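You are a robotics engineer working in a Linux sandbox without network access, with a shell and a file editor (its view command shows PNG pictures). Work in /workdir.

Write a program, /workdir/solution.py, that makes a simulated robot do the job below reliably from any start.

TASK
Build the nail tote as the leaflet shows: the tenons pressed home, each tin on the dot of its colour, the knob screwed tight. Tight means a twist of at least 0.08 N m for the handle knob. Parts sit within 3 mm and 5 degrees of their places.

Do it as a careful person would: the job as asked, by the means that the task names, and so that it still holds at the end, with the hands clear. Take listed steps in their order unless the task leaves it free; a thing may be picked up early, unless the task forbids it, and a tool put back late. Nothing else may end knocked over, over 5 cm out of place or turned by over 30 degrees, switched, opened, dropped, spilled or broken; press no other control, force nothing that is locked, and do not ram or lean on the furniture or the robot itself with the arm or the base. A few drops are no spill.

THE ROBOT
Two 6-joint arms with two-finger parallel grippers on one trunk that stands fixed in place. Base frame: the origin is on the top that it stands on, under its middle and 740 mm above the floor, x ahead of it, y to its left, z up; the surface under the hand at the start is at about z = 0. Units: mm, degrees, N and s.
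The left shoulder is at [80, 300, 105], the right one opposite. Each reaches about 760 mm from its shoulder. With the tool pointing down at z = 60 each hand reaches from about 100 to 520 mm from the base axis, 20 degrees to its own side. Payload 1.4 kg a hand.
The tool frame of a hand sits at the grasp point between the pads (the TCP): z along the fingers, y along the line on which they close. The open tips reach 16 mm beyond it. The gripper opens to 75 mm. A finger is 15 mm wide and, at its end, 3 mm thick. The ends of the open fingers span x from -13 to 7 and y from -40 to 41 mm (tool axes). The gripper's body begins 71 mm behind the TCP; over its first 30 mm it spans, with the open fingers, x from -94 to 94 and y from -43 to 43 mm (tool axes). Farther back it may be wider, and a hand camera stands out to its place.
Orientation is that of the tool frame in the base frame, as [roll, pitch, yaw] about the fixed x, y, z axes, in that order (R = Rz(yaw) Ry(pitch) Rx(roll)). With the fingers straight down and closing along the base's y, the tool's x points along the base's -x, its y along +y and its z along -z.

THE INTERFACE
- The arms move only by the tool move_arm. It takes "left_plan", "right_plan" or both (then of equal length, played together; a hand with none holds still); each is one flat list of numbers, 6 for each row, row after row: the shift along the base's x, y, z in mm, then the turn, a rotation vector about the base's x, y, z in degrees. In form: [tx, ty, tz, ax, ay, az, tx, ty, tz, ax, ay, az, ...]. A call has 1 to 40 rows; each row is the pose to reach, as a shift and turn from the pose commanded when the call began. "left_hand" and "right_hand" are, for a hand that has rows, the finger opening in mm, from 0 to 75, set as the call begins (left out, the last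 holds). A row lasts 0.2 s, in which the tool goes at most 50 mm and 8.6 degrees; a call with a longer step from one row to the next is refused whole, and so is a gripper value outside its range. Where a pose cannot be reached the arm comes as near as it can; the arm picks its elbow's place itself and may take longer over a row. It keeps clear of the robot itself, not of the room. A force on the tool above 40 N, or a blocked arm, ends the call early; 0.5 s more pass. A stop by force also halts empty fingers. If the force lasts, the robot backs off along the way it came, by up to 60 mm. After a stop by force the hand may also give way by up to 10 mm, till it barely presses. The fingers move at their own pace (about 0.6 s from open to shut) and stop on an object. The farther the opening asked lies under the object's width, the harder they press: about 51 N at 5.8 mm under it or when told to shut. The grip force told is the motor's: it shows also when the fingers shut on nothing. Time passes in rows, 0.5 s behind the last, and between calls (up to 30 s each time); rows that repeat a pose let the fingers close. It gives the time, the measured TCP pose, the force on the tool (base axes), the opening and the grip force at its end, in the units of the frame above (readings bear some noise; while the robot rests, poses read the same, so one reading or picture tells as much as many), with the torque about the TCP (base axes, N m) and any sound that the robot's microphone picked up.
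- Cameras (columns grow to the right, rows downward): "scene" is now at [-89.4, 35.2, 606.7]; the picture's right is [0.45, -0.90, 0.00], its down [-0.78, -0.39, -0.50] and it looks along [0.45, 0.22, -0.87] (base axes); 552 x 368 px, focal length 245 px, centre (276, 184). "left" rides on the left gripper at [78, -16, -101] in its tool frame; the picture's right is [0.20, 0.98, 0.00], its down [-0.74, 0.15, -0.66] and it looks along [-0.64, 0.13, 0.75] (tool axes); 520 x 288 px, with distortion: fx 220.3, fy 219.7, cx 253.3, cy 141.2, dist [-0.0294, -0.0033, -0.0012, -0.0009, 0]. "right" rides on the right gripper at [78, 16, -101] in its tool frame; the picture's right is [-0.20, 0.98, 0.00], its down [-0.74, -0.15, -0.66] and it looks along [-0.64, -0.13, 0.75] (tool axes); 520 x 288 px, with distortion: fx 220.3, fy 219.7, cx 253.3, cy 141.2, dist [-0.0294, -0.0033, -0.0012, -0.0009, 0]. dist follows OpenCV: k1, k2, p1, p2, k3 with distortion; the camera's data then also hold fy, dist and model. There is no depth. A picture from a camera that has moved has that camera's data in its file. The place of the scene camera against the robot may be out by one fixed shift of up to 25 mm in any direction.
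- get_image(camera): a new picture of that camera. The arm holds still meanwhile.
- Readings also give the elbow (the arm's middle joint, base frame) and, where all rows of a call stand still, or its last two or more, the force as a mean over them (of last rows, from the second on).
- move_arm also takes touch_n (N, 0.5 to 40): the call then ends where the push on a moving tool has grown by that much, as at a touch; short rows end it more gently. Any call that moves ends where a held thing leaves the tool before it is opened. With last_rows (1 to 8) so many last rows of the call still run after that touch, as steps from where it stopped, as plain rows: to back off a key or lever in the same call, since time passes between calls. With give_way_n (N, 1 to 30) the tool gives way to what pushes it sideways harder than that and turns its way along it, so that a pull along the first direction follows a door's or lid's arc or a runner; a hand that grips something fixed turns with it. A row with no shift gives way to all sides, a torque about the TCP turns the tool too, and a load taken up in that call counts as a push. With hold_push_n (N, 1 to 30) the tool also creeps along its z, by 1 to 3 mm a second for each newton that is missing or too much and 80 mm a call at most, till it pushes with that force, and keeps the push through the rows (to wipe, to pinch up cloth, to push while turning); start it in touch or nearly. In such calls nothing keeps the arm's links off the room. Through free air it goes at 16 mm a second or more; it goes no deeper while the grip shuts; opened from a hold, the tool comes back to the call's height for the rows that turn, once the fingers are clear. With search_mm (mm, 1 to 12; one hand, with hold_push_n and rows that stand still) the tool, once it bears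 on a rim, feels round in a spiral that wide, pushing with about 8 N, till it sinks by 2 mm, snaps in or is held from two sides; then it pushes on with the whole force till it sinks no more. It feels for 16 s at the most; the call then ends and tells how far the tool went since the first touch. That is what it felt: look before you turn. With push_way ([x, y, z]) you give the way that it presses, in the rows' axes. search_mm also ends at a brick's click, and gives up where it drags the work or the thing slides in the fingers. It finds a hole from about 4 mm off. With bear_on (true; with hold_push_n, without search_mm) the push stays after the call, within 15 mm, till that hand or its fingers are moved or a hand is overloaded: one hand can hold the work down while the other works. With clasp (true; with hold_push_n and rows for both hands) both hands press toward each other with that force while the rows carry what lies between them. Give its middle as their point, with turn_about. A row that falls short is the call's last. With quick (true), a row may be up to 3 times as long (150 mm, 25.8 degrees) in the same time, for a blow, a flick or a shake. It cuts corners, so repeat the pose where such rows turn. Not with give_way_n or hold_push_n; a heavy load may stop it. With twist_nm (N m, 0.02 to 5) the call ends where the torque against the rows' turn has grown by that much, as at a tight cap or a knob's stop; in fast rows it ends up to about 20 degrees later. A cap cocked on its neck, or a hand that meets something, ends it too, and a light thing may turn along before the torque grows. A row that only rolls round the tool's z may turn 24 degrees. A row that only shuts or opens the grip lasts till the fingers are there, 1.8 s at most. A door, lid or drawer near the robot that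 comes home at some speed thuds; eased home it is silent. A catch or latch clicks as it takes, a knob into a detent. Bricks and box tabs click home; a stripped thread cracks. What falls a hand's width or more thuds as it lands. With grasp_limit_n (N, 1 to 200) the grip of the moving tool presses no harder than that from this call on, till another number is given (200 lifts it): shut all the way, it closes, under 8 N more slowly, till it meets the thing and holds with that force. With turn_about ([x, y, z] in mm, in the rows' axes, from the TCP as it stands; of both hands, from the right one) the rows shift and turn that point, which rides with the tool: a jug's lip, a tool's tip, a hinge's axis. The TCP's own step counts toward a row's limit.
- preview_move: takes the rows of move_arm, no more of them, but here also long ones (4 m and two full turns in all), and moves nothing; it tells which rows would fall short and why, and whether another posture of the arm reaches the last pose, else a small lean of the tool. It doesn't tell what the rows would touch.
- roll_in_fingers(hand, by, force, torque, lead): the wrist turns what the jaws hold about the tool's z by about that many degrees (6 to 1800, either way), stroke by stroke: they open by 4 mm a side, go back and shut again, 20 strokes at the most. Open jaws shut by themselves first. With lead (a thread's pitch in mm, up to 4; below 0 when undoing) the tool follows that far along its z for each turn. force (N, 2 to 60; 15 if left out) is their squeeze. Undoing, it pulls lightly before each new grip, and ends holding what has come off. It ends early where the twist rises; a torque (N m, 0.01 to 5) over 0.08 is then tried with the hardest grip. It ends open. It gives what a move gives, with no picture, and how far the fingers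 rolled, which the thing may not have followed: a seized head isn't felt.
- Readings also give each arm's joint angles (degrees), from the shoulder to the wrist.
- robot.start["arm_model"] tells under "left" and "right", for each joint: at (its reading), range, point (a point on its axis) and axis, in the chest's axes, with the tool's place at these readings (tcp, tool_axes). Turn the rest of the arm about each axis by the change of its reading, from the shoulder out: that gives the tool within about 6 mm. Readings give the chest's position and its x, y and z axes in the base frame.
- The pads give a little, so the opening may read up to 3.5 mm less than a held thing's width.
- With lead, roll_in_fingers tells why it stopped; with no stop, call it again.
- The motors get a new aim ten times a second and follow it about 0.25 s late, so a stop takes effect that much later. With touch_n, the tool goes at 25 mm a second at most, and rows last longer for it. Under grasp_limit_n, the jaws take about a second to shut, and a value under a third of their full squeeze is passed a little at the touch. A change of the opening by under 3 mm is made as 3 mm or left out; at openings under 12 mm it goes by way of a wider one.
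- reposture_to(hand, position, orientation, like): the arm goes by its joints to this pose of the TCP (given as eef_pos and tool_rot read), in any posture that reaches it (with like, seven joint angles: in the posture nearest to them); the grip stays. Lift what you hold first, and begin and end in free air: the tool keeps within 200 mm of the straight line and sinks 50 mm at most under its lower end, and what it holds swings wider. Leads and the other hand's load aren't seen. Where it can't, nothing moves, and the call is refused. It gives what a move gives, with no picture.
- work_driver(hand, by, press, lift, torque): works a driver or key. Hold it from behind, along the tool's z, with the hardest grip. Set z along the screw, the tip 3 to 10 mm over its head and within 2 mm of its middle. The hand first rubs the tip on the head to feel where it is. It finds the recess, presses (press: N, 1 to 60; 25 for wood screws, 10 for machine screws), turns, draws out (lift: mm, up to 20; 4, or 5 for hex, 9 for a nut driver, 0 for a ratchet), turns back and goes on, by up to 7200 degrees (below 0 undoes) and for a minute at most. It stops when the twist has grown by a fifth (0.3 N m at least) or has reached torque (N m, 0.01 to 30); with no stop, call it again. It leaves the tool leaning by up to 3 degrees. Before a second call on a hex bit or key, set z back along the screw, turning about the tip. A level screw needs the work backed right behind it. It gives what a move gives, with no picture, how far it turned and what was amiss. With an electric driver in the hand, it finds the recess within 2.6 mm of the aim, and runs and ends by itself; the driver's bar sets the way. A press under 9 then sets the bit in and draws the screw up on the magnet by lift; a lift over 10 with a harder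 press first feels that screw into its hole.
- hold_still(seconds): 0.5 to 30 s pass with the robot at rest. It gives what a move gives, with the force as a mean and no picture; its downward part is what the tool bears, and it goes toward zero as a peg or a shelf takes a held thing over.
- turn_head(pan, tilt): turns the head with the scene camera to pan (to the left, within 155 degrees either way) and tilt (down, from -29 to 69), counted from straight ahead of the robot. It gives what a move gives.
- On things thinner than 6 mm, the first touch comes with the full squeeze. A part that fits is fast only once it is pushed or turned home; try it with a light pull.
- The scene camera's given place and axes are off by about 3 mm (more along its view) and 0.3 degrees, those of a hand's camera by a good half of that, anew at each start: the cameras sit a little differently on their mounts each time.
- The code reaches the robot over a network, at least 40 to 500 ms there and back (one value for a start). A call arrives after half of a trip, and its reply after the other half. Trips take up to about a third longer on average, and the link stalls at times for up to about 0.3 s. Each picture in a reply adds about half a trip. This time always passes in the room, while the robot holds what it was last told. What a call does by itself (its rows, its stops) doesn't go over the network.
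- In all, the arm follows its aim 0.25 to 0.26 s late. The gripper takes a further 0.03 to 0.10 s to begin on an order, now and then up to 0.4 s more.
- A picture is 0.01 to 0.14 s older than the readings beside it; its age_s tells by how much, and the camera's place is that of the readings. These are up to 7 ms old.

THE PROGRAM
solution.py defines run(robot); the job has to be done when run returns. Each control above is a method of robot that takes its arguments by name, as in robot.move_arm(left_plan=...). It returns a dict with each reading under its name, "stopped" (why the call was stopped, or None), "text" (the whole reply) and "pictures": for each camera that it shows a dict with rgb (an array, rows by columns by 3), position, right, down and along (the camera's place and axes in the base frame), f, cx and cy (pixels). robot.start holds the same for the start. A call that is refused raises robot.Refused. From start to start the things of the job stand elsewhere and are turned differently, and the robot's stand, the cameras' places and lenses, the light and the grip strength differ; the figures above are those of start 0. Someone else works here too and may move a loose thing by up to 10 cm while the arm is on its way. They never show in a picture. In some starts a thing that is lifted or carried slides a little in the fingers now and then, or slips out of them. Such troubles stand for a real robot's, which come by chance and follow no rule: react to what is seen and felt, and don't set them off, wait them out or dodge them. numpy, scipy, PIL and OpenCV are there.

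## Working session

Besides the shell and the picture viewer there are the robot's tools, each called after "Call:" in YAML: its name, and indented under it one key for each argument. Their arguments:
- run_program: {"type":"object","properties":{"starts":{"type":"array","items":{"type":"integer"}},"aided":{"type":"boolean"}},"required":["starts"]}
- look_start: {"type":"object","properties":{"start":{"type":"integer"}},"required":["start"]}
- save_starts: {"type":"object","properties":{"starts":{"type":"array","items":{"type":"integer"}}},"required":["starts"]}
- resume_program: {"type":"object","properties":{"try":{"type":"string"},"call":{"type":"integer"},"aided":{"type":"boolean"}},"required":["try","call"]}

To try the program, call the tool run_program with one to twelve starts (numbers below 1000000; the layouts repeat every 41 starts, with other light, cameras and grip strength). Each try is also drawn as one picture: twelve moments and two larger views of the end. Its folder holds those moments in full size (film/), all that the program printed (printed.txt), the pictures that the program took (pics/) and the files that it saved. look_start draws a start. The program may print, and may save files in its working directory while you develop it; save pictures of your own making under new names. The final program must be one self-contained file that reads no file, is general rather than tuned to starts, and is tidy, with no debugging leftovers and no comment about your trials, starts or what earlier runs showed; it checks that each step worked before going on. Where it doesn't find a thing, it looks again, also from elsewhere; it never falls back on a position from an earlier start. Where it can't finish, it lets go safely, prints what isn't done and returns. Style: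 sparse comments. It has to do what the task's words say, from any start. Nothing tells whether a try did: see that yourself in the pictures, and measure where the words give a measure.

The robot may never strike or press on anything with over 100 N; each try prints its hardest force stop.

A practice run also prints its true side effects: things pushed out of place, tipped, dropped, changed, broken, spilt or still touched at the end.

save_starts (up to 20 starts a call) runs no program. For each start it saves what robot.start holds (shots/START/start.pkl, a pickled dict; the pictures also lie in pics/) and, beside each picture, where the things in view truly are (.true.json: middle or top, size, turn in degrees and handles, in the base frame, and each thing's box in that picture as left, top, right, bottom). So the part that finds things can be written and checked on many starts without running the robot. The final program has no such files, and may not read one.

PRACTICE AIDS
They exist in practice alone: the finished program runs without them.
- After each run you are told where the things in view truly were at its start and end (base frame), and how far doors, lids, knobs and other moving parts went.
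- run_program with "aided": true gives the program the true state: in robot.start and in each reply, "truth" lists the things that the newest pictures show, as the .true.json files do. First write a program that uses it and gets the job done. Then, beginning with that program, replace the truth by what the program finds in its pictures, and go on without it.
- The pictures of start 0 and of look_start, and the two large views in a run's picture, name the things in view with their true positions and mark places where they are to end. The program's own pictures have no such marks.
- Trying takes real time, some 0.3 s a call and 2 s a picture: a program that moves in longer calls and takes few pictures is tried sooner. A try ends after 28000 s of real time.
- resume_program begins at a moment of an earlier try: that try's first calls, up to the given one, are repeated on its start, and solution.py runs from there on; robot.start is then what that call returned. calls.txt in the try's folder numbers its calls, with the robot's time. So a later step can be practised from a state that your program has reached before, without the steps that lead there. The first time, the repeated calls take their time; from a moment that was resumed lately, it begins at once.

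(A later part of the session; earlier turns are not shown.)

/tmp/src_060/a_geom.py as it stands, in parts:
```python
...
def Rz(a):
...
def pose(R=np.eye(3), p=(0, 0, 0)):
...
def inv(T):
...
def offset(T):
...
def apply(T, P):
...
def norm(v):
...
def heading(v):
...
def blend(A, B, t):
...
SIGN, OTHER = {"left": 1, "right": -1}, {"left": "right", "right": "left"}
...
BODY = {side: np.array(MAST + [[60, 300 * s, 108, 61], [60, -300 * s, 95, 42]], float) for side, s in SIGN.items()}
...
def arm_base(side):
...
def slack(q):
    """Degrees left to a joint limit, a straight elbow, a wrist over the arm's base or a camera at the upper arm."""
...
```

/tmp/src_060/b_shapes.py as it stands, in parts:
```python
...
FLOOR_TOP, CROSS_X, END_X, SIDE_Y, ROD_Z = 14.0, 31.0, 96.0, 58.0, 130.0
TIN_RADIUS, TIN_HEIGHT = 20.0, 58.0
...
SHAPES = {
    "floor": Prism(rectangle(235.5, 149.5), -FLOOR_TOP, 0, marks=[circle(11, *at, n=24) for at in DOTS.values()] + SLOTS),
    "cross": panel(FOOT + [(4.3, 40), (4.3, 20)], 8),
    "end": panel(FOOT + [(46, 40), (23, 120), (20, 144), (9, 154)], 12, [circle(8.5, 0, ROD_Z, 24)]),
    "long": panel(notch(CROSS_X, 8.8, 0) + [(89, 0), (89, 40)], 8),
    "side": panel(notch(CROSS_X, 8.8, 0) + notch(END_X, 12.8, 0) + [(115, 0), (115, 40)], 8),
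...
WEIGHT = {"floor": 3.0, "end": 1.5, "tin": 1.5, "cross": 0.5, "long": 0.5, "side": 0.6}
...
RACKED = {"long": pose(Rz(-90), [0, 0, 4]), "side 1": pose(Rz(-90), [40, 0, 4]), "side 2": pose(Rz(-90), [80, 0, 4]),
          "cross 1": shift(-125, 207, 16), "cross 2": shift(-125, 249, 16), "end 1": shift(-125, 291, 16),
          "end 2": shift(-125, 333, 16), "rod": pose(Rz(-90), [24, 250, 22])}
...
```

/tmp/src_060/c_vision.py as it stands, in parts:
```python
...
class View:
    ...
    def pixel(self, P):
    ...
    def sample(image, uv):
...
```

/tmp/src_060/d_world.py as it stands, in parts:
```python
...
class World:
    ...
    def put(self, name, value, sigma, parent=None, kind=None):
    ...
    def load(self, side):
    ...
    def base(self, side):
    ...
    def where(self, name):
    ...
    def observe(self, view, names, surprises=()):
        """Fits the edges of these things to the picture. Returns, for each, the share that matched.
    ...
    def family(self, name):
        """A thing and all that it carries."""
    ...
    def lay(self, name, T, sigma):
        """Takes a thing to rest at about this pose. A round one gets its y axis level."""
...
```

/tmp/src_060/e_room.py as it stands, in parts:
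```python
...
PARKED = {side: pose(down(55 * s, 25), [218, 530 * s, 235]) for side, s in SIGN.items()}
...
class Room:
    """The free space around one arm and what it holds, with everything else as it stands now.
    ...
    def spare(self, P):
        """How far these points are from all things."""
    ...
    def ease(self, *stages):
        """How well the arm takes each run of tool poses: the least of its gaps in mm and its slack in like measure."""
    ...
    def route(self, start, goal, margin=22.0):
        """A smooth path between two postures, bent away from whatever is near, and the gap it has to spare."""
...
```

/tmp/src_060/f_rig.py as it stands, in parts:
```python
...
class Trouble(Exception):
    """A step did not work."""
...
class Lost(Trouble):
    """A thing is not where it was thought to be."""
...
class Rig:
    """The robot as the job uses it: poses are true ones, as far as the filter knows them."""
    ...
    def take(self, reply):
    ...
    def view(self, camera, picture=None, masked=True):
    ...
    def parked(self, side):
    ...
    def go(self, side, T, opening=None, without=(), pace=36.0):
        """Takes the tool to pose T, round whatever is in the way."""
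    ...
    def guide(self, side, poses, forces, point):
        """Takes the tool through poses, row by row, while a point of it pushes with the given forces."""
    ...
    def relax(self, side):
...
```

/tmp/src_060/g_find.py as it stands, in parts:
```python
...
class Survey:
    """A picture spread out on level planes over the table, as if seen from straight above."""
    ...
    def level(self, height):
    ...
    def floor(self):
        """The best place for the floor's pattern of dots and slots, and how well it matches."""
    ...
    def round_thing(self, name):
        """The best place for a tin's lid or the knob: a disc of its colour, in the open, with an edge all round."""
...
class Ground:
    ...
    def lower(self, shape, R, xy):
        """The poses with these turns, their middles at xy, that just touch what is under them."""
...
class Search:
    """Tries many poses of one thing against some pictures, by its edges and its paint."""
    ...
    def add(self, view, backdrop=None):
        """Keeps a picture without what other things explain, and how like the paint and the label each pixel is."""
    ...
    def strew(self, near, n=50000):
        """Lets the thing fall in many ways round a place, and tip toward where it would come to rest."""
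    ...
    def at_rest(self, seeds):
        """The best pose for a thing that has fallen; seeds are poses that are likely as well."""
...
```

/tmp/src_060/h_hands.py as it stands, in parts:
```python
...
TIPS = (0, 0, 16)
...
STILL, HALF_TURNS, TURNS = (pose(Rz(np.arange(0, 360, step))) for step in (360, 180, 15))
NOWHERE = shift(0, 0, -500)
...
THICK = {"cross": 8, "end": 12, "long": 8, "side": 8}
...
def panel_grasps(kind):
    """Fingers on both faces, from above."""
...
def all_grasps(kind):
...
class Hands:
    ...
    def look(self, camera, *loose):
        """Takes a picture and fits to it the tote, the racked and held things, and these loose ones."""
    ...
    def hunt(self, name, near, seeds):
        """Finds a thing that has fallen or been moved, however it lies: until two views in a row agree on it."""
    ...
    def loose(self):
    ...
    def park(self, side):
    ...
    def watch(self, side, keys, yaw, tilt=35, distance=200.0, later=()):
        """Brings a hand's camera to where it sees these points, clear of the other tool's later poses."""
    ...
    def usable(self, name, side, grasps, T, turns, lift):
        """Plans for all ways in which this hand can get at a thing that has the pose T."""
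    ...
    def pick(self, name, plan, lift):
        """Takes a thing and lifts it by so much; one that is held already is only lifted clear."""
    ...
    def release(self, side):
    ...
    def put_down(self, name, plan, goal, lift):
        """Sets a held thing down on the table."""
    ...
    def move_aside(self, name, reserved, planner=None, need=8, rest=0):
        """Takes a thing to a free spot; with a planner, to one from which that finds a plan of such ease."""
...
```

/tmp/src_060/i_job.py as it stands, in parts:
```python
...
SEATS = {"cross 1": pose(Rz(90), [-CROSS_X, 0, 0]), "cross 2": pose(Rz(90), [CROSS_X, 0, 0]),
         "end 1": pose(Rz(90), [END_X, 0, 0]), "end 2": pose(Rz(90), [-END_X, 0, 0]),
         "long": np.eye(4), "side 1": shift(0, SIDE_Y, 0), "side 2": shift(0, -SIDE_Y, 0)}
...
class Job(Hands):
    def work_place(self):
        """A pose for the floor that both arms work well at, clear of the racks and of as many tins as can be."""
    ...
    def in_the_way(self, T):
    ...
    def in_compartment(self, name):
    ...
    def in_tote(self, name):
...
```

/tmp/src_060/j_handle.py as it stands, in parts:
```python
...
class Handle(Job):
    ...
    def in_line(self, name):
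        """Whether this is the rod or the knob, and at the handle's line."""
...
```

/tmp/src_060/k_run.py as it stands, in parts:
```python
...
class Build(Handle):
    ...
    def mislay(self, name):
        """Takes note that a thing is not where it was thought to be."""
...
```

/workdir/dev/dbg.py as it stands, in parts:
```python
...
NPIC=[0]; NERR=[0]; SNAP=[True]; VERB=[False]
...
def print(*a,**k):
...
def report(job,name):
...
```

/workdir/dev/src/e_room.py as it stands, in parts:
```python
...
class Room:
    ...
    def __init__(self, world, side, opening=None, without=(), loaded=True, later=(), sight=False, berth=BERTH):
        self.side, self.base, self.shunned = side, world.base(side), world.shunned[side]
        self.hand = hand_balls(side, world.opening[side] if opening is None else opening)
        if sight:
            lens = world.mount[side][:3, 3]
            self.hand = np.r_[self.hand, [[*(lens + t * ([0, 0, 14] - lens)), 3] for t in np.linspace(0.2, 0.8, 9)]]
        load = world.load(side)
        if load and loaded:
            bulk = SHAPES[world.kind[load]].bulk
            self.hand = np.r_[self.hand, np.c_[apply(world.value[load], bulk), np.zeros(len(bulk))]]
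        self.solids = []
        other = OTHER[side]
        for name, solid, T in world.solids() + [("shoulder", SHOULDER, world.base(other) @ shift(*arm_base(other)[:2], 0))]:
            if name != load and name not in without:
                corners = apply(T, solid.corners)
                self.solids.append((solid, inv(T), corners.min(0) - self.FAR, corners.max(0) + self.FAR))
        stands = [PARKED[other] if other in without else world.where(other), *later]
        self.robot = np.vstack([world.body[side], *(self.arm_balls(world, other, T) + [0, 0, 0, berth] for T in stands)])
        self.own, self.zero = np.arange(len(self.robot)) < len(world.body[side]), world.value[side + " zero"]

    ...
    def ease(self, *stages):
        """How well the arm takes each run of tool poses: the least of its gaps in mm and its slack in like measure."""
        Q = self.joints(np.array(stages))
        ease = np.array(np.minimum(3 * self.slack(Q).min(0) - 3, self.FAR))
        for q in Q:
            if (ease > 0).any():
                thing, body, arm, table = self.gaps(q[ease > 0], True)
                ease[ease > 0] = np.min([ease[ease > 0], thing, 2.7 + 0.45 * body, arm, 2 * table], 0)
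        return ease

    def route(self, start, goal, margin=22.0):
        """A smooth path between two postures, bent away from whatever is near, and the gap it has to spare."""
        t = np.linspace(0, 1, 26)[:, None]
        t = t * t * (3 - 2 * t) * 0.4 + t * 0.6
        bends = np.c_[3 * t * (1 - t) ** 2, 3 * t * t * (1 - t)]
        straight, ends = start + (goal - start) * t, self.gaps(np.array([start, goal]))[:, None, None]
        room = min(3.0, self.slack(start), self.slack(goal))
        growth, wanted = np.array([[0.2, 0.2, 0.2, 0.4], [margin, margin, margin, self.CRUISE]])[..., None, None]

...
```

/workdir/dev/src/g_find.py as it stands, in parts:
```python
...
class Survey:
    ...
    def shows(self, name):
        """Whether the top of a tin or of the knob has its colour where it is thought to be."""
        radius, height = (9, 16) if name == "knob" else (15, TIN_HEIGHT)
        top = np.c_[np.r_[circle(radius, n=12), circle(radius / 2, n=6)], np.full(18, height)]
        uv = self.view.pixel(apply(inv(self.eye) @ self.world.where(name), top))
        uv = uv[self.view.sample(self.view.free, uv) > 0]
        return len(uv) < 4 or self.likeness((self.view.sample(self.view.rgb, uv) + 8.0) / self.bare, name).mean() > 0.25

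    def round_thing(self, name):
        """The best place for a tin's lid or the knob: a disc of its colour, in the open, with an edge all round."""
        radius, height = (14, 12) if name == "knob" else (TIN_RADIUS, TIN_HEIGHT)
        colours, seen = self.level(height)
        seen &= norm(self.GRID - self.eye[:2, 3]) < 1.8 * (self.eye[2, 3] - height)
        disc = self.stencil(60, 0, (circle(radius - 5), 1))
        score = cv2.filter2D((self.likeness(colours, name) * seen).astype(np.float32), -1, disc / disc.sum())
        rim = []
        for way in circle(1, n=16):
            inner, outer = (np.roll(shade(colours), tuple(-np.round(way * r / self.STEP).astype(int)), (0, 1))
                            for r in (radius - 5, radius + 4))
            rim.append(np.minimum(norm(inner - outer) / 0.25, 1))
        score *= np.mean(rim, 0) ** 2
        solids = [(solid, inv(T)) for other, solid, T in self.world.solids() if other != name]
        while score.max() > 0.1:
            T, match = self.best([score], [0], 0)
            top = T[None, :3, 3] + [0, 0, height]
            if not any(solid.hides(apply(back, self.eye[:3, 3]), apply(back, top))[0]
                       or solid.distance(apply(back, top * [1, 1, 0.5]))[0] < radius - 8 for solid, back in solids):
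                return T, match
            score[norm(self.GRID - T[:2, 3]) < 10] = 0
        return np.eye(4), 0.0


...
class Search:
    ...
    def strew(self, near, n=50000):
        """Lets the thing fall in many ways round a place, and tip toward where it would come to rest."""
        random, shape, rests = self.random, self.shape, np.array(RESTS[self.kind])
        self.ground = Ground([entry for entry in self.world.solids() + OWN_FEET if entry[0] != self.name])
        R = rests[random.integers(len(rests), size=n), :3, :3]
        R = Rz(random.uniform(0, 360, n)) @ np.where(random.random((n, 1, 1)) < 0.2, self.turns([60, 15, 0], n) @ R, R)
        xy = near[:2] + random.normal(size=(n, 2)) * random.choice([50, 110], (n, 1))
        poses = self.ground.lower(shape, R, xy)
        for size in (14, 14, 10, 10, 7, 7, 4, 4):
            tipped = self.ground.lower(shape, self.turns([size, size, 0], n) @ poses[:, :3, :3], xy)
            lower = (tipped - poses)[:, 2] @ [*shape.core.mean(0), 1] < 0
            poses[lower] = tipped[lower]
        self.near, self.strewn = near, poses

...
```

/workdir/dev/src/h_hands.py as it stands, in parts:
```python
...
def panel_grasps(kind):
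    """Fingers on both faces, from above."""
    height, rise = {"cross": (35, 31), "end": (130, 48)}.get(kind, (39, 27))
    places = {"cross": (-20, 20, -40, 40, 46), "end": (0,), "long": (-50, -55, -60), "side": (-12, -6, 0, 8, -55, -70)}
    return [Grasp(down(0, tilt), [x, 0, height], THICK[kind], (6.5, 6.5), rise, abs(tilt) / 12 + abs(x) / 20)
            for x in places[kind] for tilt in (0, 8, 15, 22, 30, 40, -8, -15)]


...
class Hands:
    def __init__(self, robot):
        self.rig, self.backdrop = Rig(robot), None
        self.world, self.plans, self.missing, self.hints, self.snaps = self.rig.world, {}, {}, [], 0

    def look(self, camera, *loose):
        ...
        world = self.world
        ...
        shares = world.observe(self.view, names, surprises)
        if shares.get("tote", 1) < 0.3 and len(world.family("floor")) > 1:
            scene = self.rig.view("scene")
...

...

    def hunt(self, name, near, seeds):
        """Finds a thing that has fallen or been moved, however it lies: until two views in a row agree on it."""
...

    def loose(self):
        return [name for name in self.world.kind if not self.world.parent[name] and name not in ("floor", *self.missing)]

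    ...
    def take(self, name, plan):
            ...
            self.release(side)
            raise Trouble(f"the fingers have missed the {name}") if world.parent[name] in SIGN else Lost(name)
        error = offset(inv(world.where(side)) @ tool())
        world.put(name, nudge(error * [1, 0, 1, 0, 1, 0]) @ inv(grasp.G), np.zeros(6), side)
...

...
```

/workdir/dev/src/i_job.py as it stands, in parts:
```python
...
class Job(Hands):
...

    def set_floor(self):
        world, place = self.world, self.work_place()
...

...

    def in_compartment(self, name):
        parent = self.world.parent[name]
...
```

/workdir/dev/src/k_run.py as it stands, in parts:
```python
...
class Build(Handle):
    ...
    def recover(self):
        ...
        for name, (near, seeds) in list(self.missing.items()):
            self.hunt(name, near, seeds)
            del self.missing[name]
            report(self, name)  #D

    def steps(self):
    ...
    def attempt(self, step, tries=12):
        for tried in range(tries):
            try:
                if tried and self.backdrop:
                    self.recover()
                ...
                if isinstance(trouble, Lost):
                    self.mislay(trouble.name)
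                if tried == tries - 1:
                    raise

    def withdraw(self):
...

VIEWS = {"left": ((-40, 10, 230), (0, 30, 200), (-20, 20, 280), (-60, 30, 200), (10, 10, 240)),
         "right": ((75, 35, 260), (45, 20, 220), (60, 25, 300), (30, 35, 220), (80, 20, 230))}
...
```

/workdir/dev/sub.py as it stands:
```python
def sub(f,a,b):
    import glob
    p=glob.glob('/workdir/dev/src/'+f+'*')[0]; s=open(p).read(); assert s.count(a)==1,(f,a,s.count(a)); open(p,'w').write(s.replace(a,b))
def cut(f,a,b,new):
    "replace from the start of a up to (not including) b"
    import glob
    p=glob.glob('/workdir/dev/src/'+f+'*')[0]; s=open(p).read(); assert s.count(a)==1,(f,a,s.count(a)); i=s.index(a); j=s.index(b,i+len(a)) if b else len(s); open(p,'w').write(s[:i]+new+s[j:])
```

```bash
cd /workdir/dev; grep -n "class World" -A22 src/d_world.py | head -40; cat > _e.py <<'EOF'
from sub import *
# --- wider search
sub('g_','''        """Lets the thing fall in many ways round a place, and tip toward where it would come to rest."""''',
'''        """Lets the thing fall in many ways, round a place and wherever its paint shows, and tip toward a rest."""''')
sub('g_','''        poses = self.ground.lower(shape, R, xy)
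        for size in (14''','''        (view, back, paints), grid = self.views[-1], Survey.GRID[::2, ::2]
        P = apply(back, np.dstack([grid, np.full(grid.shape[:2], 15)]))
        signs = cv2.GaussianBlur(view.sample(paints, view.pixel(P))[..., 0] * (P[..., 2] > 30), (0, 0), 1.5)
        signs = np.maximum(signs.ravel(), 1e-3, dtype=float) ** 3
        xy[::3] = random.choice(grid.reshape(-1, 2), len(xy[::3]), p=signs / signs.sum()) + random.normal(size=xy[::3].shape) * 8
        poses = self.ground.lower(shape, R, xy)
        for size in (14''')
sub('g_','''(TIN_RADIUS, TIN_HEIGHT)
        colours, seen = self.level(height)
''','''(TIN_RADIUS, TIN_HEIGHT)
        colours, seen = self.level(height)
        seen &= (self.GRID[..., 0] < 610) & (abs(self.GRID[..., 1]) < 440)
''')
sub('g_','''(9, 16) if name == "knob" else (15, TIN_HEIGHT)''','''(9, 14) if name == "knob" else (14, TIN_HEIGHT - 7)''')
cut('h_','    def hunt(self','    def loose(self)','''    def hunt(self, name, near, seeds, angles):
        """Looks for a thing that has fallen or been moved, however it lies, until two views in a row agree on it."""
        world, search = self.world, Search(self.world, name)
        world.put(name, NOWHERE, np.zeros(6))
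        self.look("scene")
        search.add(self.view, self.backdrop if name in RACKED else None)
        search.strew(near)
        if name not in RACKED:
            survey = Survey(world, self.view)
            seeds = seeds + [(survey.floor() if name == "floor" else survey.round_thing(name))[0]]
        T, score = search.at_rest(np.array(seeds))
        sides = sorted((side for side in SIGN if not world.load(side)), key=lambda side: norm(arm_base(side) - T[:3, 3]))
        for (turn, tilt), side in itertools.product(angles, sides):
            world.lay(name, T, 4)
            middle = apply(T, search.shape.corners.mean(0))
            likely = score > (0.3 if len(search.views) == 1 else 0.12)
            key = middle if likely else near * [1, 1, 0]
            if self.watch(side, [key], heading(key - arm_base(side)) + turn, tilt, 230 if likely else 300):
                self.look(side, *(other for other in self.loose() if other != name))
                search.add(self.view)
                if not likely:
                    search.strew(near)
                seeds = seeds + [T]
                T, score = search.at_rest(np.array(seeds))
                world.lay(name, T, 3)
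                share = world.observe(self.view, [name]).get(name, 0)
                moved = norm(apply(T, search.shape.corners.mean(0)) - middle)
                print("  hunt", name, side, NPIC[0], round(score, 2), round(share, 2), round(moved, 1), offset(T))  #D
                self.park(side)
                if len(search.views) > 2 and score > 0.12 and moved < 6 and max(share, score - 0.1) > 0.35:
                    return True
                if len(search.views) > 2 and score < 0.05:
                    break
        world.put(name, NOWHERE, np.zeros(6))
        return False

''')
sub('k_','''            self.hunt(name, near, seeds)
            del self.missing[name]
            report(self, name)  #D
''','''            rounds = [(near, ANGLES[:3]), (near, ANGLES[3:])] + [(np.array(place), ANGLES[:2]) for place in SWEEP]
            if not any(self.hunt(name, place, seeds, angles) for place, angles in rounds):
                raise RuntimeError(f"the {name} is nowhere to be seen")
            del self.missing[name]
            report(self, name)  #D
        if self.place is not None and not self.knob_started and not (world.load("left") and self.in_line(world.load("left"))):
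            self.fetch_tote()
''')
sub('k_','''VIEWS = {''','''ANGLES = ((0, 10), (45, 30), (-45, 30), (0, 45), (70, 15), (-70, 15))
SWEEP = ((250, -380, 0), (250, 380, 0), (110, 0, 0), (450, -130, 0), (450, 170, 0), (20, -450, 0), (20, 450, 0))
VIEWS = {''')
# --- daring
sub('k_','''        for tried in range(tries):
            try:
                if tried''','''        self.world.daring = 0
        for tried in range(tries):
            try:
                if tried''')
sub('k_','''                    self.mislay(trouble.name)
''','''                    self.mislay(trouble.name)
                if type(trouble) is Blocked:
                    self.world.daring = min(self.world.daring + 1, 3)
''')
sub('e_','''        self.side, self.base, self.shunned = side, world.base(side), world.shunned[side]
''','''        self.side, self.base, self.shunned, self.daring = side, world.base(side), world.shunned[side], world.daring
''')
cut('e_','        ease = np.array(np.minimum(3 * self.slack','    def route(','''        ease = np.array(np.minimum(3 * self.slack(Q).min(0) - 3, self.FAR))
        for q in Q:
            fair = ease > -self.daring
            if fair.any():
                thing, body, arm, table = self.gaps(q[fair], True)
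                ease[fair] = np.min([ease[fair], thing, 2.7 + 0.45 * body, arm, 2 * table], 0)
        return ease + self.daring

''')
sub('h_','''for tilt in (0, 8, 15, 22, 30, 40, -8, -15)]''','''for tilt in (0, 8, 15, 22, 30, 40, -7, -12, -16)]''')
# --- tote fetch
sub('h_','''        self.rig, self.backdrop = Rig(robot), None
''','''        self.rig, self.backdrop, self.place = Rig(robot), None, None
''')
sub('h_','''< 0.3 and len(world.family("floor")) > 1:''','''< 0.3 and self.place is not None and not world.parent["floor"]:''')
cut('i_','    def set_floor(self)','    def in_compartment(','''    def floor_near(self, place, mm, degrees):
        error = offset(inv(place) @ self.world.where("floor"))
        return not self.world.parent["floor"] and norm(error[:3]) < mm and norm(error[3:]) < degrees

    def clear(self, place, names):
        for name in names:
            if not self.move_aside(name, place):
                raise Trouble(f"the {name} is in the floor's way")

    def set_floor(self):
        world, place = self.world, self.work_place()

        def planner():
            return self.plan("floor", all_grasps("floor"), STILL, place, STILL, (75, 75))

        if not self.floor_near(place, 12, 5):
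            self.clear(place, [name for name in map(world.load, SIGN) if name not in (None, "floor")] + self.in_the_way(place))
            if planner().ease < 1:
                self.move_aside("floor", NOWHERE, planner, 3)
            plan = planner()
            self.pick("floor", plan, 75)
            self.put_down("floor", plan, place, 75)
        self.place = place

    def fetch_tote(self):
        """Slides a tote that has been pushed away back to its work place."""
        world, options = self.world, []
        if self.floor_near(self.place, 30, 9):
            return
        parts = [name for name in SEATS if world.parent[name] == "floor"] or ["floor"]
        for side, name in itertools.product((side for side in SIGN if not world.load(side)), parts):
            room, goal = Room(world, side, 30, (OTHER[side], *world.family("floor"))), self.place @ self.in_tote(name)
            grasps = all_grasps(name) if name == "floor" else panel_grasps(world.kind[name])
            options += [(plan.score - plan.grasp.G[2, 3] / 20 - norm(self.in_tote(name)[:2, 3]) / 30, name, plan)
                        for plan in self.usable(name, side, grasps, world.where(name), HALF_TURNS, 0)
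                        if room.ease(goal @ plan.turn_from @ plan.grasp.G) > 3]
        if options:
            _, name, plan = max(options, key=lambda option: option[0])
            print(">> fetch by", name, plan.side, round(plan.ease, 1), offset(inv(self.place) @ world.where("floor")))  #D
            if not self.rig.parked(OTHER[plan.side]):
                self.rig.go(OTHER[plan.side], PARKED[OTHER[plan.side]])
            self.drag(name, plan)

    def drag(self, name, plan):
        """Takes hold of a part of the tote and draws it toward the work place, as far as the table is free."""
        world, rig, side, seat = self.world, self.rig, plan.side, self.in_tote(name)
        friction = 0.25 * sum(WEIGHT.get(world.kind[part], 0.2) for part in world.family("floor"))
        start, parent = world.where("floor"), world.parent[name]
        room, shares = Room(world, side, without=(OTHER[side], *world.family("floor"))), np.linspace(0.1, 1, 10)
        gaps = np.array([room.spare(apply(blend(start, self.place, t), SHAPES["floor"].bulk)).min() for t in [0, *shares]])
        goal = blend(start, self.place, np.cumprod(gaps[1:] > min(gaps[0] - 1, 6)).mean())
        self.take(name, plan)
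        try:
            for _ in range(8):
                here, there = world.where(name) @ inv(seat), goal @ seat @ inv(world.value[name])
                way, turn = (goal - here)[:3, 3] * [1, 1, 0], heading((inv(here) @ goal)[:, 0])
                print("  drag", way, round(turn, 1), offset(here))  #D
                if norm(way) < 7 and abs(turn) < 2.5:
                    break
                share = min(1, 30 / max(norm(way), 4 * abs(turn)))
                T = blend(pose(Rz(heading(here[:, 0])), [*here[:2, 3], FLOOR_TOP]), goal, share) @ seat @ inv(world.value[name])
                poses = [blend(world.where(side), T, t) for t in shares]
                rig.guide(side, poses, np.outer(np.minimum(3 * shares, 1), friction * way / max(norm(way), 15)), TIPS)
            rig.relax(side)
        finally:
            here = world.where(name) @ inv(seat)
            world.put(name, seat, [0.2, 0.2, 0.3, 0.4, 0.2, 0.3], parent)
            world.put("floor", pose(Rz(heading(here[:, 0])), [*here[:2, 3], FLOOR_TOP]), [3, 3, 0.1, 0.1, 0.1, 2])
        self.release(side)
        self.look(side)
        self.park(side)
        self.look("scene")

''')
sub('i_','''                here, there = world.where(name) @ inv(seat), goal @ seat @ inv(world.value[name])
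''','''                here = world.where(name) @ inv(seat)
''')
EOF
python3 _e.py; sed -n 22,60p src/d_world.py
```

```text
3:class World:
4-    """A Kalman filter over the poses of all things and the errors of arms and cameras.
5-
6-    Each node has six unknowns. A thing's pose is kept in the frame of its parent: the table (None),
7-    the floor of the tote, or the hand that holds it.
8-    """
9-
10-    PLAY = np.array([0.2, 0.05, 0.0, 0.04, 0.13, 0.15])
11-    WOBBLE = np.array([0.15, 0.12, 0.12, 0.15, 0.2, 0.2])
12-
13-    def __init__(self):
14-        self.index, self.P = {}, np.zeros((0, 0))
15-        self.value, self.parent, self.kind = {}, {}, {}
16-        self.joints, self.opening, self.mount, self.tone = {}, {}, {}, {}
17-        self.shunned, self.body = {side: [] for side in SIGN}, dict(BODY)
18-        self.put("head", np.eye(4), [11, 11, 11, 0, 0, 0])
19-        self.put("scene", np.eye(4), [2, 2, 4, 0.35, 0.35, 0.35])
20-        for side in SIGN:
21-            self.put(side + " base", np.eye(4), [14, 8, 3, 0.9, 0.9, 0.5])
22-            self.put(side + " camera", np.eye(4), [1.3, 1.3, 2.3, 0.15, 0.15, 0.15])
23-            self.put(side + " zero", np.zeros(6), [0.8, 0.8, 1.2, 2.8, 1.8, 1.8])
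24-            self.put(side + " wobble", np.zeros(6), self.WOBBLE)
25-
            self.put(side + " camera", np.eye(4), [1.3, 1.3, 2.3, 0.15, 0.15, 0.15])
            self.put(side + " zero", np.zeros(6), [0.8, 0.8, 1.2, 2.8, 1.8, 1.8])
            self.put(side + " wobble", np.zeros(6), self.WOBBLE)

    def put(self, name, value, sigma, parent=None, kind=None):
        if name not in self.index:
            self.index[name] = slice(len(self.P), len(self.P) + 6)
            self.P = np.pad(self.P, (0, 6))
        i = self.index[name]
        self.P[i], self.P[:, i] = 0, 0
        self.value[name], self.parent[name] = value, parent
        self.doubt(name, sigma)
        if kind:
            self.kind[name] = kind

    def doubt(self, name, sigma):
        i = self.index[name]
        self.P[i, i] += np.diag(np.square(sigma)) + 1e-6 * np.eye(6)

    def doubt_in_hand(self, name, sigma):
        """Adds doubt along and about the axes of the tool that holds the thing."""
        i, T = self.index[name], self.value[name]
        A = np.array([offset(inv(T) @ nudge(0.01 * e) @ T) / 0.01 for e in np.eye(6)]).T * sigma
        self.P[i, i] += A @ A.T

    def solids(self):
        things = [(name, SHAPES[kind], self.where(name)) for name, kind in self.kind.items()]
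        return things + [(name, solid, self.where("racks") @ T) for name, solid, T in FIXTURES if "racks" in self.index]

    def load(self, side):
        return next((name for name in self.kind if self.parent[name] == side), None)

    def arm_moved(self, side, q, lag, opening):
        """New joint readings: the part of the error that belongs to one posture fades."""
        joints = q + sag(side, q) - self.PLAY * np.tanh(3 * lag)
        if side in self.joints:
            moved = abs(joints - self.joints[side])
            keep = np.exp(-np.minimum(moved, 0.5) / 2 - moved.max() / 25)
            i = self.index[side + " wobble"]
```

```bash
cd /workdir/dev; export OMP_NUM_THREADS=1; cat > _e.py <<'EOF'
from sub import *
sub('d_','''        self.shunned, self.body = {side: [] for side in SIGN}, dict(BODY)
''','''        self.shunned, self.body, self.daring = {side: [] for side in SIGN}, dict(BODY), 0
''')
sub('h_','''            raise Trouble(f"the fingers have missed the {name}") if world.parent[name] in SIGN else Lost(name)
''','''            fixed = world.parent[name] in SIGN or world.parent[name] == "floor" and world.kind[name] in THICK
            raise Trouble(f"the fingers have missed the {name}") if fixed else Lost(name)
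''')
EOF
python3 _e.py; cat lib.py | head -50; cat hq.py | head -40
```

```text
import glob,os,pickle,json,time
_d=os.path.dirname(os.path.abspath(__file__))
exec(compile(''.join(open(f).read() for f in sorted(glob.glob(_d+'/src/*.py'))),'all.py','exec'))
np.set_printoptions(precision=2,suppress=True,linewidth=200)
def loadpic(f):
    d=json.load(open(f.replace('.png','.json'))); d['rgb']=cv2.imread(f)[...,::-1].copy(); return View(f.split('_')[-1][:-4],d)
def overlay(w,v,names,k=2,mask=True):
    im=cv2.resize(v.rgb,None,fx=k,fy=k,interpolation=cv2.INTER_CUBIC)
    if mask:
        for c in cv2.findContours(cv2.resize(v.free,None,fx=k,fy=k,interpolation=0),cv2.RETR_LIST,cv2.CHAIN_APPROX_NONE)[0]: cv2.polylines(im,[c],True,(255,0,255))
    for o in w.outlines(v,names).values():
        for u in v.pixel(o.points): cv2.circle(im,(int((u[0]+.5)*k),int((u[1]+.5)*k)),1 if k>2 else 0,(0,255,255),-1)
    return im if v.camera=='scene' else im[::-1,::-1]
def save(ims,cols=2,out='/tmp/a.png'):
    w=max(i.shape[1] for i in ims); h=max(i.shape[0] for i in ims); M=np.zeros((h*((len(ims)+cols-1)//cols),w*cols,3),np.uint8)
    for k,i in enumerate(ims): M[h*(k//cols):h*(k//cols)+i.shape[0],w*(k%cols):w*(k%cols)+i.shape[1]]=i
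    cv2.imwrite(out,M[...,::-1])
def readpose(d,side):
    r,p,y=d[side+'_tool_rot']; return pose(Rz(y)@Ry(p)@Rx(r),d[side+'_eef_pos'])
def from_truth(w,truth,sig=.5):
    cnt={}
    for t in truth:
        n=t['name']; c=np.array(t['centre']); s=[sig,sig,.1,.1,.1,sig]
        def num(k): cnt[k]=cnt.get(k,0)+1; return '%s %d'%(k,cnt[k])
        if n=='tote floor': w.put('floor',pose(Rz(t['yaw']),c+[0,0,7]),s,kind='floor')
        elif n=='long divider': w.put('long',pose(Rz(t['yaw']),c-[0,0,20]),s,kind='long')
        elif n=='tote side': w.put(num('side'),pose(Rz(t['yaw']),c-[0,0,20]),s,kind='side')
        elif n=='cross divider': w.put(num('cross'),pose(Rz(t['yaw']+90),c-[0,0,14]),s,kind='cross')
        elif n=='tote end': w.put(num('end'),pose(Rz(t['yaw']+90),c-[0,0,71]),s,kind='end')
        elif n=='handle rod': w.put('rod',pose(Rz(-90),c),[1,1,1,.1,.5,.5],kind='rod')
        elif n.endswith('tin'): w.put(n.split()[0],pose(p=c-[0,0,29]),s,kind='tin')
        elif n=='handle knob': w.put('knob',pose(p=c-[0,0,11]),s,kind='knob')

def replay(run,k):
    d,vd,png,names,a=pickle.load(open(glob.glob(f'/workdir/runs/{run}{"" if os.path.isdir("/workdir/runs/"+run) else "*"}/s%03d.pkl'%k)[0],'rb'))
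    w=World(); w.__dict__.update(d); im=cv2.imdecode(png,-1); T=vd['read']
    v=View(vd['camera'],dict(rgb=im[...,:3],right=T[:3,0],down=T[:3,1],along=T[:3,2],position=T[:3,3],f=vd['focal'][0],fy=vd['focal'][1],cx=vd['centre'][0]+.5,cy=vd['centre'][1]+.5,dist=vd['lens']))
    v.free=np.ascontiguousarray(im[...,3]); return w,v,names,a
from lib import *
import sys,q26
from multiprocessing import Pool
def seeds_for(w,name,near):
    return [shift(*near)]+([w.where('floor')@SEATS[name]] if name in SEATS else [])+([w.where('racks')@RACKED[name]] if name in RACKED else [])
# run, name, near, pics, true middle (filter's frame), tilt
CASES=[('052_start0','cross 1',[205.6,238,92],[34,35,37],[213,295,30],0),
('052_start0','cross 2',[225.8,41,45.5],[51,52,54,56],[225,36,29],0),
('052_start1','cross 1',[243,114,54],[34,35,37,45,47],[209,207,15],69),
('052_start2','end 2',[341,193,151],[71,72,74,76],[366,378,38],89),
('052_start5','cross 2',[252.3,15.6,48.2],[38,39,41],[219,13,17],90),
('052_start8','cross 1',[251.4,197.1,86.5],[30,31,33],[303,249,28],90),
('052_start10','cross 1',[241.2,100.6,67.4],[34,35,37],[259,224,4],90),
('049_start4','white',[231,-206,54],[100],[241,-209,20],90),
('049_start6','black',[324,11,94],[109,110],[386,-63,29],0),
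('049_start16','side 2',[427,-1,156],[94,95,97],[451,18,18],93)]
for run,name,L in q26.cases('04*'):
    if name!='knob':
        t=[t for t in L[-1][1] if t['name']==q26.KEY.get(name.split()[0],name+' nail tin')]; t=min(t,key=lambda t:abs(t['tilt']-90)+norm(t['centre']-L[0][2][:3,3])/100)
        CASES.append((run,name,L[0][2][:3,3],[k for k,_,_ in L[:3]],t['centre'],t['tilt']))
for f in sorted(glob.glob('../runs/*/h[0-9]*.pkl')): CASES.append((f.split('/')[2],*pickle.load(open(f,'rb'))[:5]))
def bd(run,w,v):
    import q59
    w0,v0=q59.backdrop(run); old=copy.deepcopy(v); old.rgb,old.free=q59.warp(w0,v0,w,v)
    return old,{n:inv(v.read@w0.value['scene'])@inv(w0.value['head'])@w0.where(n) for n in w0.kind}
def go(i):
    run,name,near,pics,mid,tilt=CASES[i]; S=None; out=[]; t0=time.time(); near=np.array(near,float)
    if replay(run,pics[0]-1)[1].camera=='scene' and name in RACKED: pics=[pics[0]-1]+list(pics[1:])
    for k in pics[:4]:
        w,v,names,_=replay(run,k); w.put(name,shift(0,0,-500),np.zeros(6)); w.observe(v,[n for n in names if n!=name])
        if S is None: S=Search(w,name); S.strew(near); seeds=seeds_for(w,name,near)
        S.world=w; S.add(v,bd(run,w,v) if v.camera=='scene' and name in RACKED and not os.environ.get('NOBD') else None); T,s=S.at_rest(np.array(seeds)); seeds.append(T)
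        e=norm(apply(T,S.shape.corners.mean(0))-mid); out.append('%s %.2f e%3.0f t%3.0f'%(v.camera[0],s,e,np.degrees(np.arccos(np.clip(T[2,2],-1,1)))))
    w.lay(name,T,3); share=w.observe(v,[name]).get(name,0)
    print(i,run,name,'(t%d)'%tilt,' | '.join(out),'share %.2f'%share,'%.0fs'%(time.time()-t0),flush=True)
    im=overlay(w,v,[name],1,False); return im[40:328,:520] if v.camera=='scene' else im
if __name__=='__main__':
    cv2.setNumThreads(1)
    I=eval(sys.argv[1]) if len(sys.argv)>1 else range(len(CASES))
    with Pool(2) as p: ims=p.map(go,I,1)
```

```bash
cd /workdir/dev; wc -l src/*.py dbg.py ex19.py; cat build.sh; cat dbg.py; cat ex19.py
```

```text
   199 src/a_geom.py
   173 src/b_shapes.py
   124 src/c_vision.py
   298 src/d_world.py
   162 src/e_room.py
   351 src/f_rig.py
   330 src/g_find.py
   536 src/h_hands.py
   356 src/i_job.py
   223 src/j_handle.py
   140 src/k_run.py
   140 dbg.py
     9 ex19.py
  3041 total
#!/bin/bash
# with an argument: development build (keeps the lines marked #D); without: the final file
cd /workdir/dev; if [ -n "$1" ]; then cat src/*.py dbg.py $1 > ../solution.py; else cat src/*.py | sed '/#D$/d' > ../solution.py; fi; python3 -m py_compile ../solution.py && rm -rf ../__pycache__

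# ---- development helpers
import pickle, time
np.set_printoptions(precision=1,suppress=True,linewidth=200)
NPIC=[0]; NERR=[0]; SNAP=[True]; VERB=[False]
def notes(r): return [l for l in r['text'].split('\n') if l and not l.startswith(('left_','right_','chest','head','clock','left joints','right joints'))]
def snap(w,v,names,tag=''):
    k=2; im=cv2.resize(v.rgb,None,fx=k,fy=k,interpolation=cv2.INTER_CUBIC)
    for o in w.outlines(v,names).values():
        for u in v.pixel(o.points): cv2.circle(im,(int((u[0]+.5)*k),int((u[1]+.5)*k)),0,(0,255,255),-1)
    cv2.imwrite('o%03d_%s.jpg'%(NPIC[0],v.camera[0]),(im if v.camera=='scene' else im[::-1,::-1])[...,::-1],[1,90])
_observe=World.observe
def observe(self,view,names,*a,**k):
    NPIC[0]+=1
    pickle.dump((self.__dict__,{n:v for n,v in view.__dict__.items() if n not in ('image','slopes','rgb','free')},cv2.imencode('.png',np.dstack([view.rgb,view.free]))[1],list(names),a),open('s%03d.pkl'%NPIC[0],'wb'))
    r=_observe(self,view,names,*a,**k); print('  see',NPIC[0],view.camera[0],' '.join('%s %.2f'%(n.replace(' ',''),v) for n,v in r.items()))
    if SNAP[0]: snap(self,view,names)
    return r
World.observe=observe
_take=Rig.take
def take(self,reply):
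    if reply.get('stopped') or ('heard' in reply['text'] and 'heard: snap' not in reply['text']) or 'reach' in reply['text'] or 'short' in reply['text']: 
        NERR[0]+=1; print('  !! t=%.0f'%reply['clock'],reply.get('stopped') or '',[n.replace('out of reach, approached as far as the arm can','')[:160] for n in notes(reply)])
        if NERR[0]>40: raise SystemError
    return _take(self,reply)
Rig.take=take
def from_truth(w,truth,sig=1.5):
    for t in truth:
        n=t['name']; c=np.array(t['centre']); s=[sig,sig,.1,.1,.1,sig]
        if n=='tote floor': w.put('floor',pose(Rz(t['yaw']),c+[0,0,7]),s,kind='floor')
        elif n=='long divider':
            w.put('racks',shift(c[0],c[1],0),[sig,sig,.1,.05,.05,.3])
            for m,T in RACKED.items(): w.put(m,T,[1,.7,.3,1.5,.1,.4],'racks',m.split()[0])
        elif n.endswith('tin'): w.put(n.split()[0],pose(p=c-[0,0,29]),s,kind='tin')
        elif n=='handle knob': w.put('knob',pose(p=c-[0,0,11]),s,kind='knob')
def calib(job):
    w=job.world; c=w.where('floor')[:3,3]
    for s,views in (('left',((-40,10,230),(0,30,200))),('right',((75,35,260),(45,20,220)))):
        for yaw,tilt,d in views:
            job.watch(s,[c],yaw,tilt,d); job.look(s,*w.kind)
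        job.park(s)
def begin(robot):
    job=Job(robot); rig,w=job.rig,job.world; from_truth(w,robot.start['truth'])
    for s in SIGN:
        w.observe_fingers(rig.view(s,robot.start['pictures'][s],False)); rig.anchor(s)
    return job,rig,w
import sys,atexit
_out=open('log.txt','w'); _print=print
def print(*a,**k):
    _print(*a,file=_out,flush=True,**k)
    if a and any(str(a[0]).lstrip().startswith(p) for p in ('TROUBLE','>>')): _print(' '.join(map(str,a))[:150 if '>>' in a[0] else 70])

import traceback
def guarded(f):
    def run(robot):
        try: f(robot)
        except Exception as e:
            print(traceback.format_exc()); _print('CRASH',repr(e)[:100],[ (t.name,t.lineno) for t in traceback.extract_tb(e.__traceback__)][-4:])
    return run
import glob
CALLS=[0]
class Counted:
    def __init__(s,r): s.r=r; s.start=r.start; s.Refused=r.Refused
    def __getattr__(s,k):
        f=getattr(s.r,k)
        def g(*a,**kw):
            CALLS[0]+=1; r=f(*a,**kw)
            if k=='get_image' and r.get('truth'):
                TRUTH[0]=r['truth']
                for t in r['truth']:
                    if t['name'] not in ('tote side','tote end','cross divider'): LAST[t['name']]=t
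            return r
        return g
def ck(job,tag):
    print('== CK',tag,'call',CALLS[0],'pic',NPIC[0],'t',job.rig.reply['clock'])
    extra={k:v for k,v in job.__dict__.items() if k not in ('rig','world','view','plans','backdrop') and not callable(v)}
    if job.backdrop: extra['bd']=({k:v for k,v in job.backdrop[0].__dict__.items() if k not in ('image','slopes')},job.backdrop[1])
    extra['plans']={s:dict(p.__dict__,next=None,grasp=p.grasp.__dict__) for s,p in job.plans.items()}
    pickle.dump((job.world.__dict__,{s:a.__dict__ for s,a in job.rig.arms.items()},CALLS[0],extra),open('ck_%s.pkl'%tag.replace(' ',''),'wb'))
def restore(robot,run,tag):
    job=Build(Counted(robot)); d,arms,CALLS[0],extra=pickle.load(open(glob.glob('/workdir/runs/%s*/ck_%s.pkl'%(run,tag))[0],'rb'))
    job.world.__dict__.update(d); job.__dict__.update({k:v for k,v in extra.items() if k!='plans'})
    if 'bd' in extra: v=View.__new__(View); v.__dict__.update(extra['bd'][0]); job.backdrop=v,extra['bd'][1]
    for s,p in extra.get('plans',{}).items():
        g=Grasp.__new__(Grasp); g.__dict__.update(p['grasp']); job.plans[s]=Plan(0); job.plans[s].__dict__.update(p,grasp=g)
    for s in arms: job.rig.arms[s].__dict__.update({k:v for k,v in arms[s].items() if k!='band'})
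    return job,job.rig,job.world
_send=Rig.send; _fr=open('fric.pkl','wb')
def send(self,side,aims,*a,**k):
    arm=self.arms[side]; q0=arm.q.copy(); st=(arm.friction.copy(),arm.bias.copy(),arm.aim); r=_send(self,side,aims,*a,**k)
    pickle.dump((side,q0,np.array(aims),arm.aim,arm.q,st,self.world.load(side),sys._getframe(1).f_code.co_name,sys._getframe(2).f_code.co_name,arm.force),_fr); _fr.flush(); return r
Rig.send=send
_grip=Rig.grip
def grip(self,side,opening,**k):
    r=_grip(self,side,opening,**k); print('  grip',side,opening,r,self.reply[side+'_grip_force']); 
    if VERB[0]: self.view(side)
    return r
Rig.grip=grip

TRUTH=[[]]; LAST={}
def check(job,tag):
    if 'handle knob' in LAST and 'tote end' in [t['name'] for t in TRUTH[0]]:
        w=job.world; k=np.array(LAST['handle knob']['centre']); e=min((np.array(t['centre']) for t in TRUTH[0] if t['name']=='tote end'),key=lambda c:norm(c-k))
        R=w.where('floor')[:3,:3]; est=apply(w.where('knob'),[0,0,11])-apply(w.where('end 1'),[0,0,71])
        print('  check',tag,NPIC[0],(est-(k-e))@R)
def verdict(job):
    job.rig.view('scene'); T=TRUTH[0]; F=[t for t in T if t['name']=='tote floor']
    if not F: return
    c=np.array(F[0]['centre']); R=job.world.where('floor')[:3,:3]; out=[]
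    for t in T:
        p=(np.array(t['centre'])-c)@R-[0,0,7]; n=t['name']
        if n.endswith('tin'): e=p-[*DOTS[n.split()[0]],29]
        elif n=='handle rod': e=p-[0,0,130]
        elif n=='handle knob': e=p-[114,0,130]
        elif n=='long divider': e=p-[0,0,20]
        elif n=='tote side': e=abs(p)-[0,58,20]
        elif n=='tote end': e=abs(p)-[96,0,71]
        elif n=='cross divider': e=abs(p)-[31,0,14]
        else: continue
        out.append('%s %.1f'%(n.split()[0 if n[0] not in 'ht' else 1][:3],norm(e)))
    print('>> verdict',' '.join(out))

def truth_of(job,name):
    key={'cross':'cross divider','end':'tote end','side':'tote side','long':'long divider','rod':'handle rod','knob':'handle knob','floor':'tote floor'}.get(name.split()[0],name+' nail tin')
    c=[t for t in TRUTH[0] if t['name']==key] or ([LAST[key]] if key in LAST else [])
    w=job.world; C=SHAPES[w.kind[name]].points; m=apply(w.where(name),(C.min(0)+C.max(0))/2)
    return m,(min(c,key=lambda t:norm(t['centre']-m)) if c else None)
def report(job,name):
    m,t=truth_of(job,name); T=job.world.where(name)
    print('>> found',name,m,'tilt %.0f'%np.degrees(np.arccos(np.clip(T[2,2],-1,1))),'t %.0f'%job.rig.reply['clock'],*((np.array(t['centre'])-m,t['tilt']) if t else ()))
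_hunt=Hands.hunt; _add=Search.add; HP=[]
def add(self,view,*a): HP.append(NPIC[0]); return _add(self,view,*a)
Search.add=add
def hunt(self,name,near,seeds):
    HP.clear()
    try: return _hunt(self,name,near,seeds)
    finally:
        m,t=truth_of(self,name)
        if t and HP: pickle.dump((name,near,list(HP),t['centre'],t['tilt']),open('h%03d.pkl'%HP[0],'wb'))
Hands.hunt=hunt
@guarded
def run(robot):
    job=Build(Counted(robot)); w=job.world
    try:
        for tag,step in job.steps():
            ck(job,tag); job.attempt(step)
        ck(job,'done'); print('>> DONE',job.rig.reply['clock'])
    finally:
        job.withdraw(); verdict(job)
```

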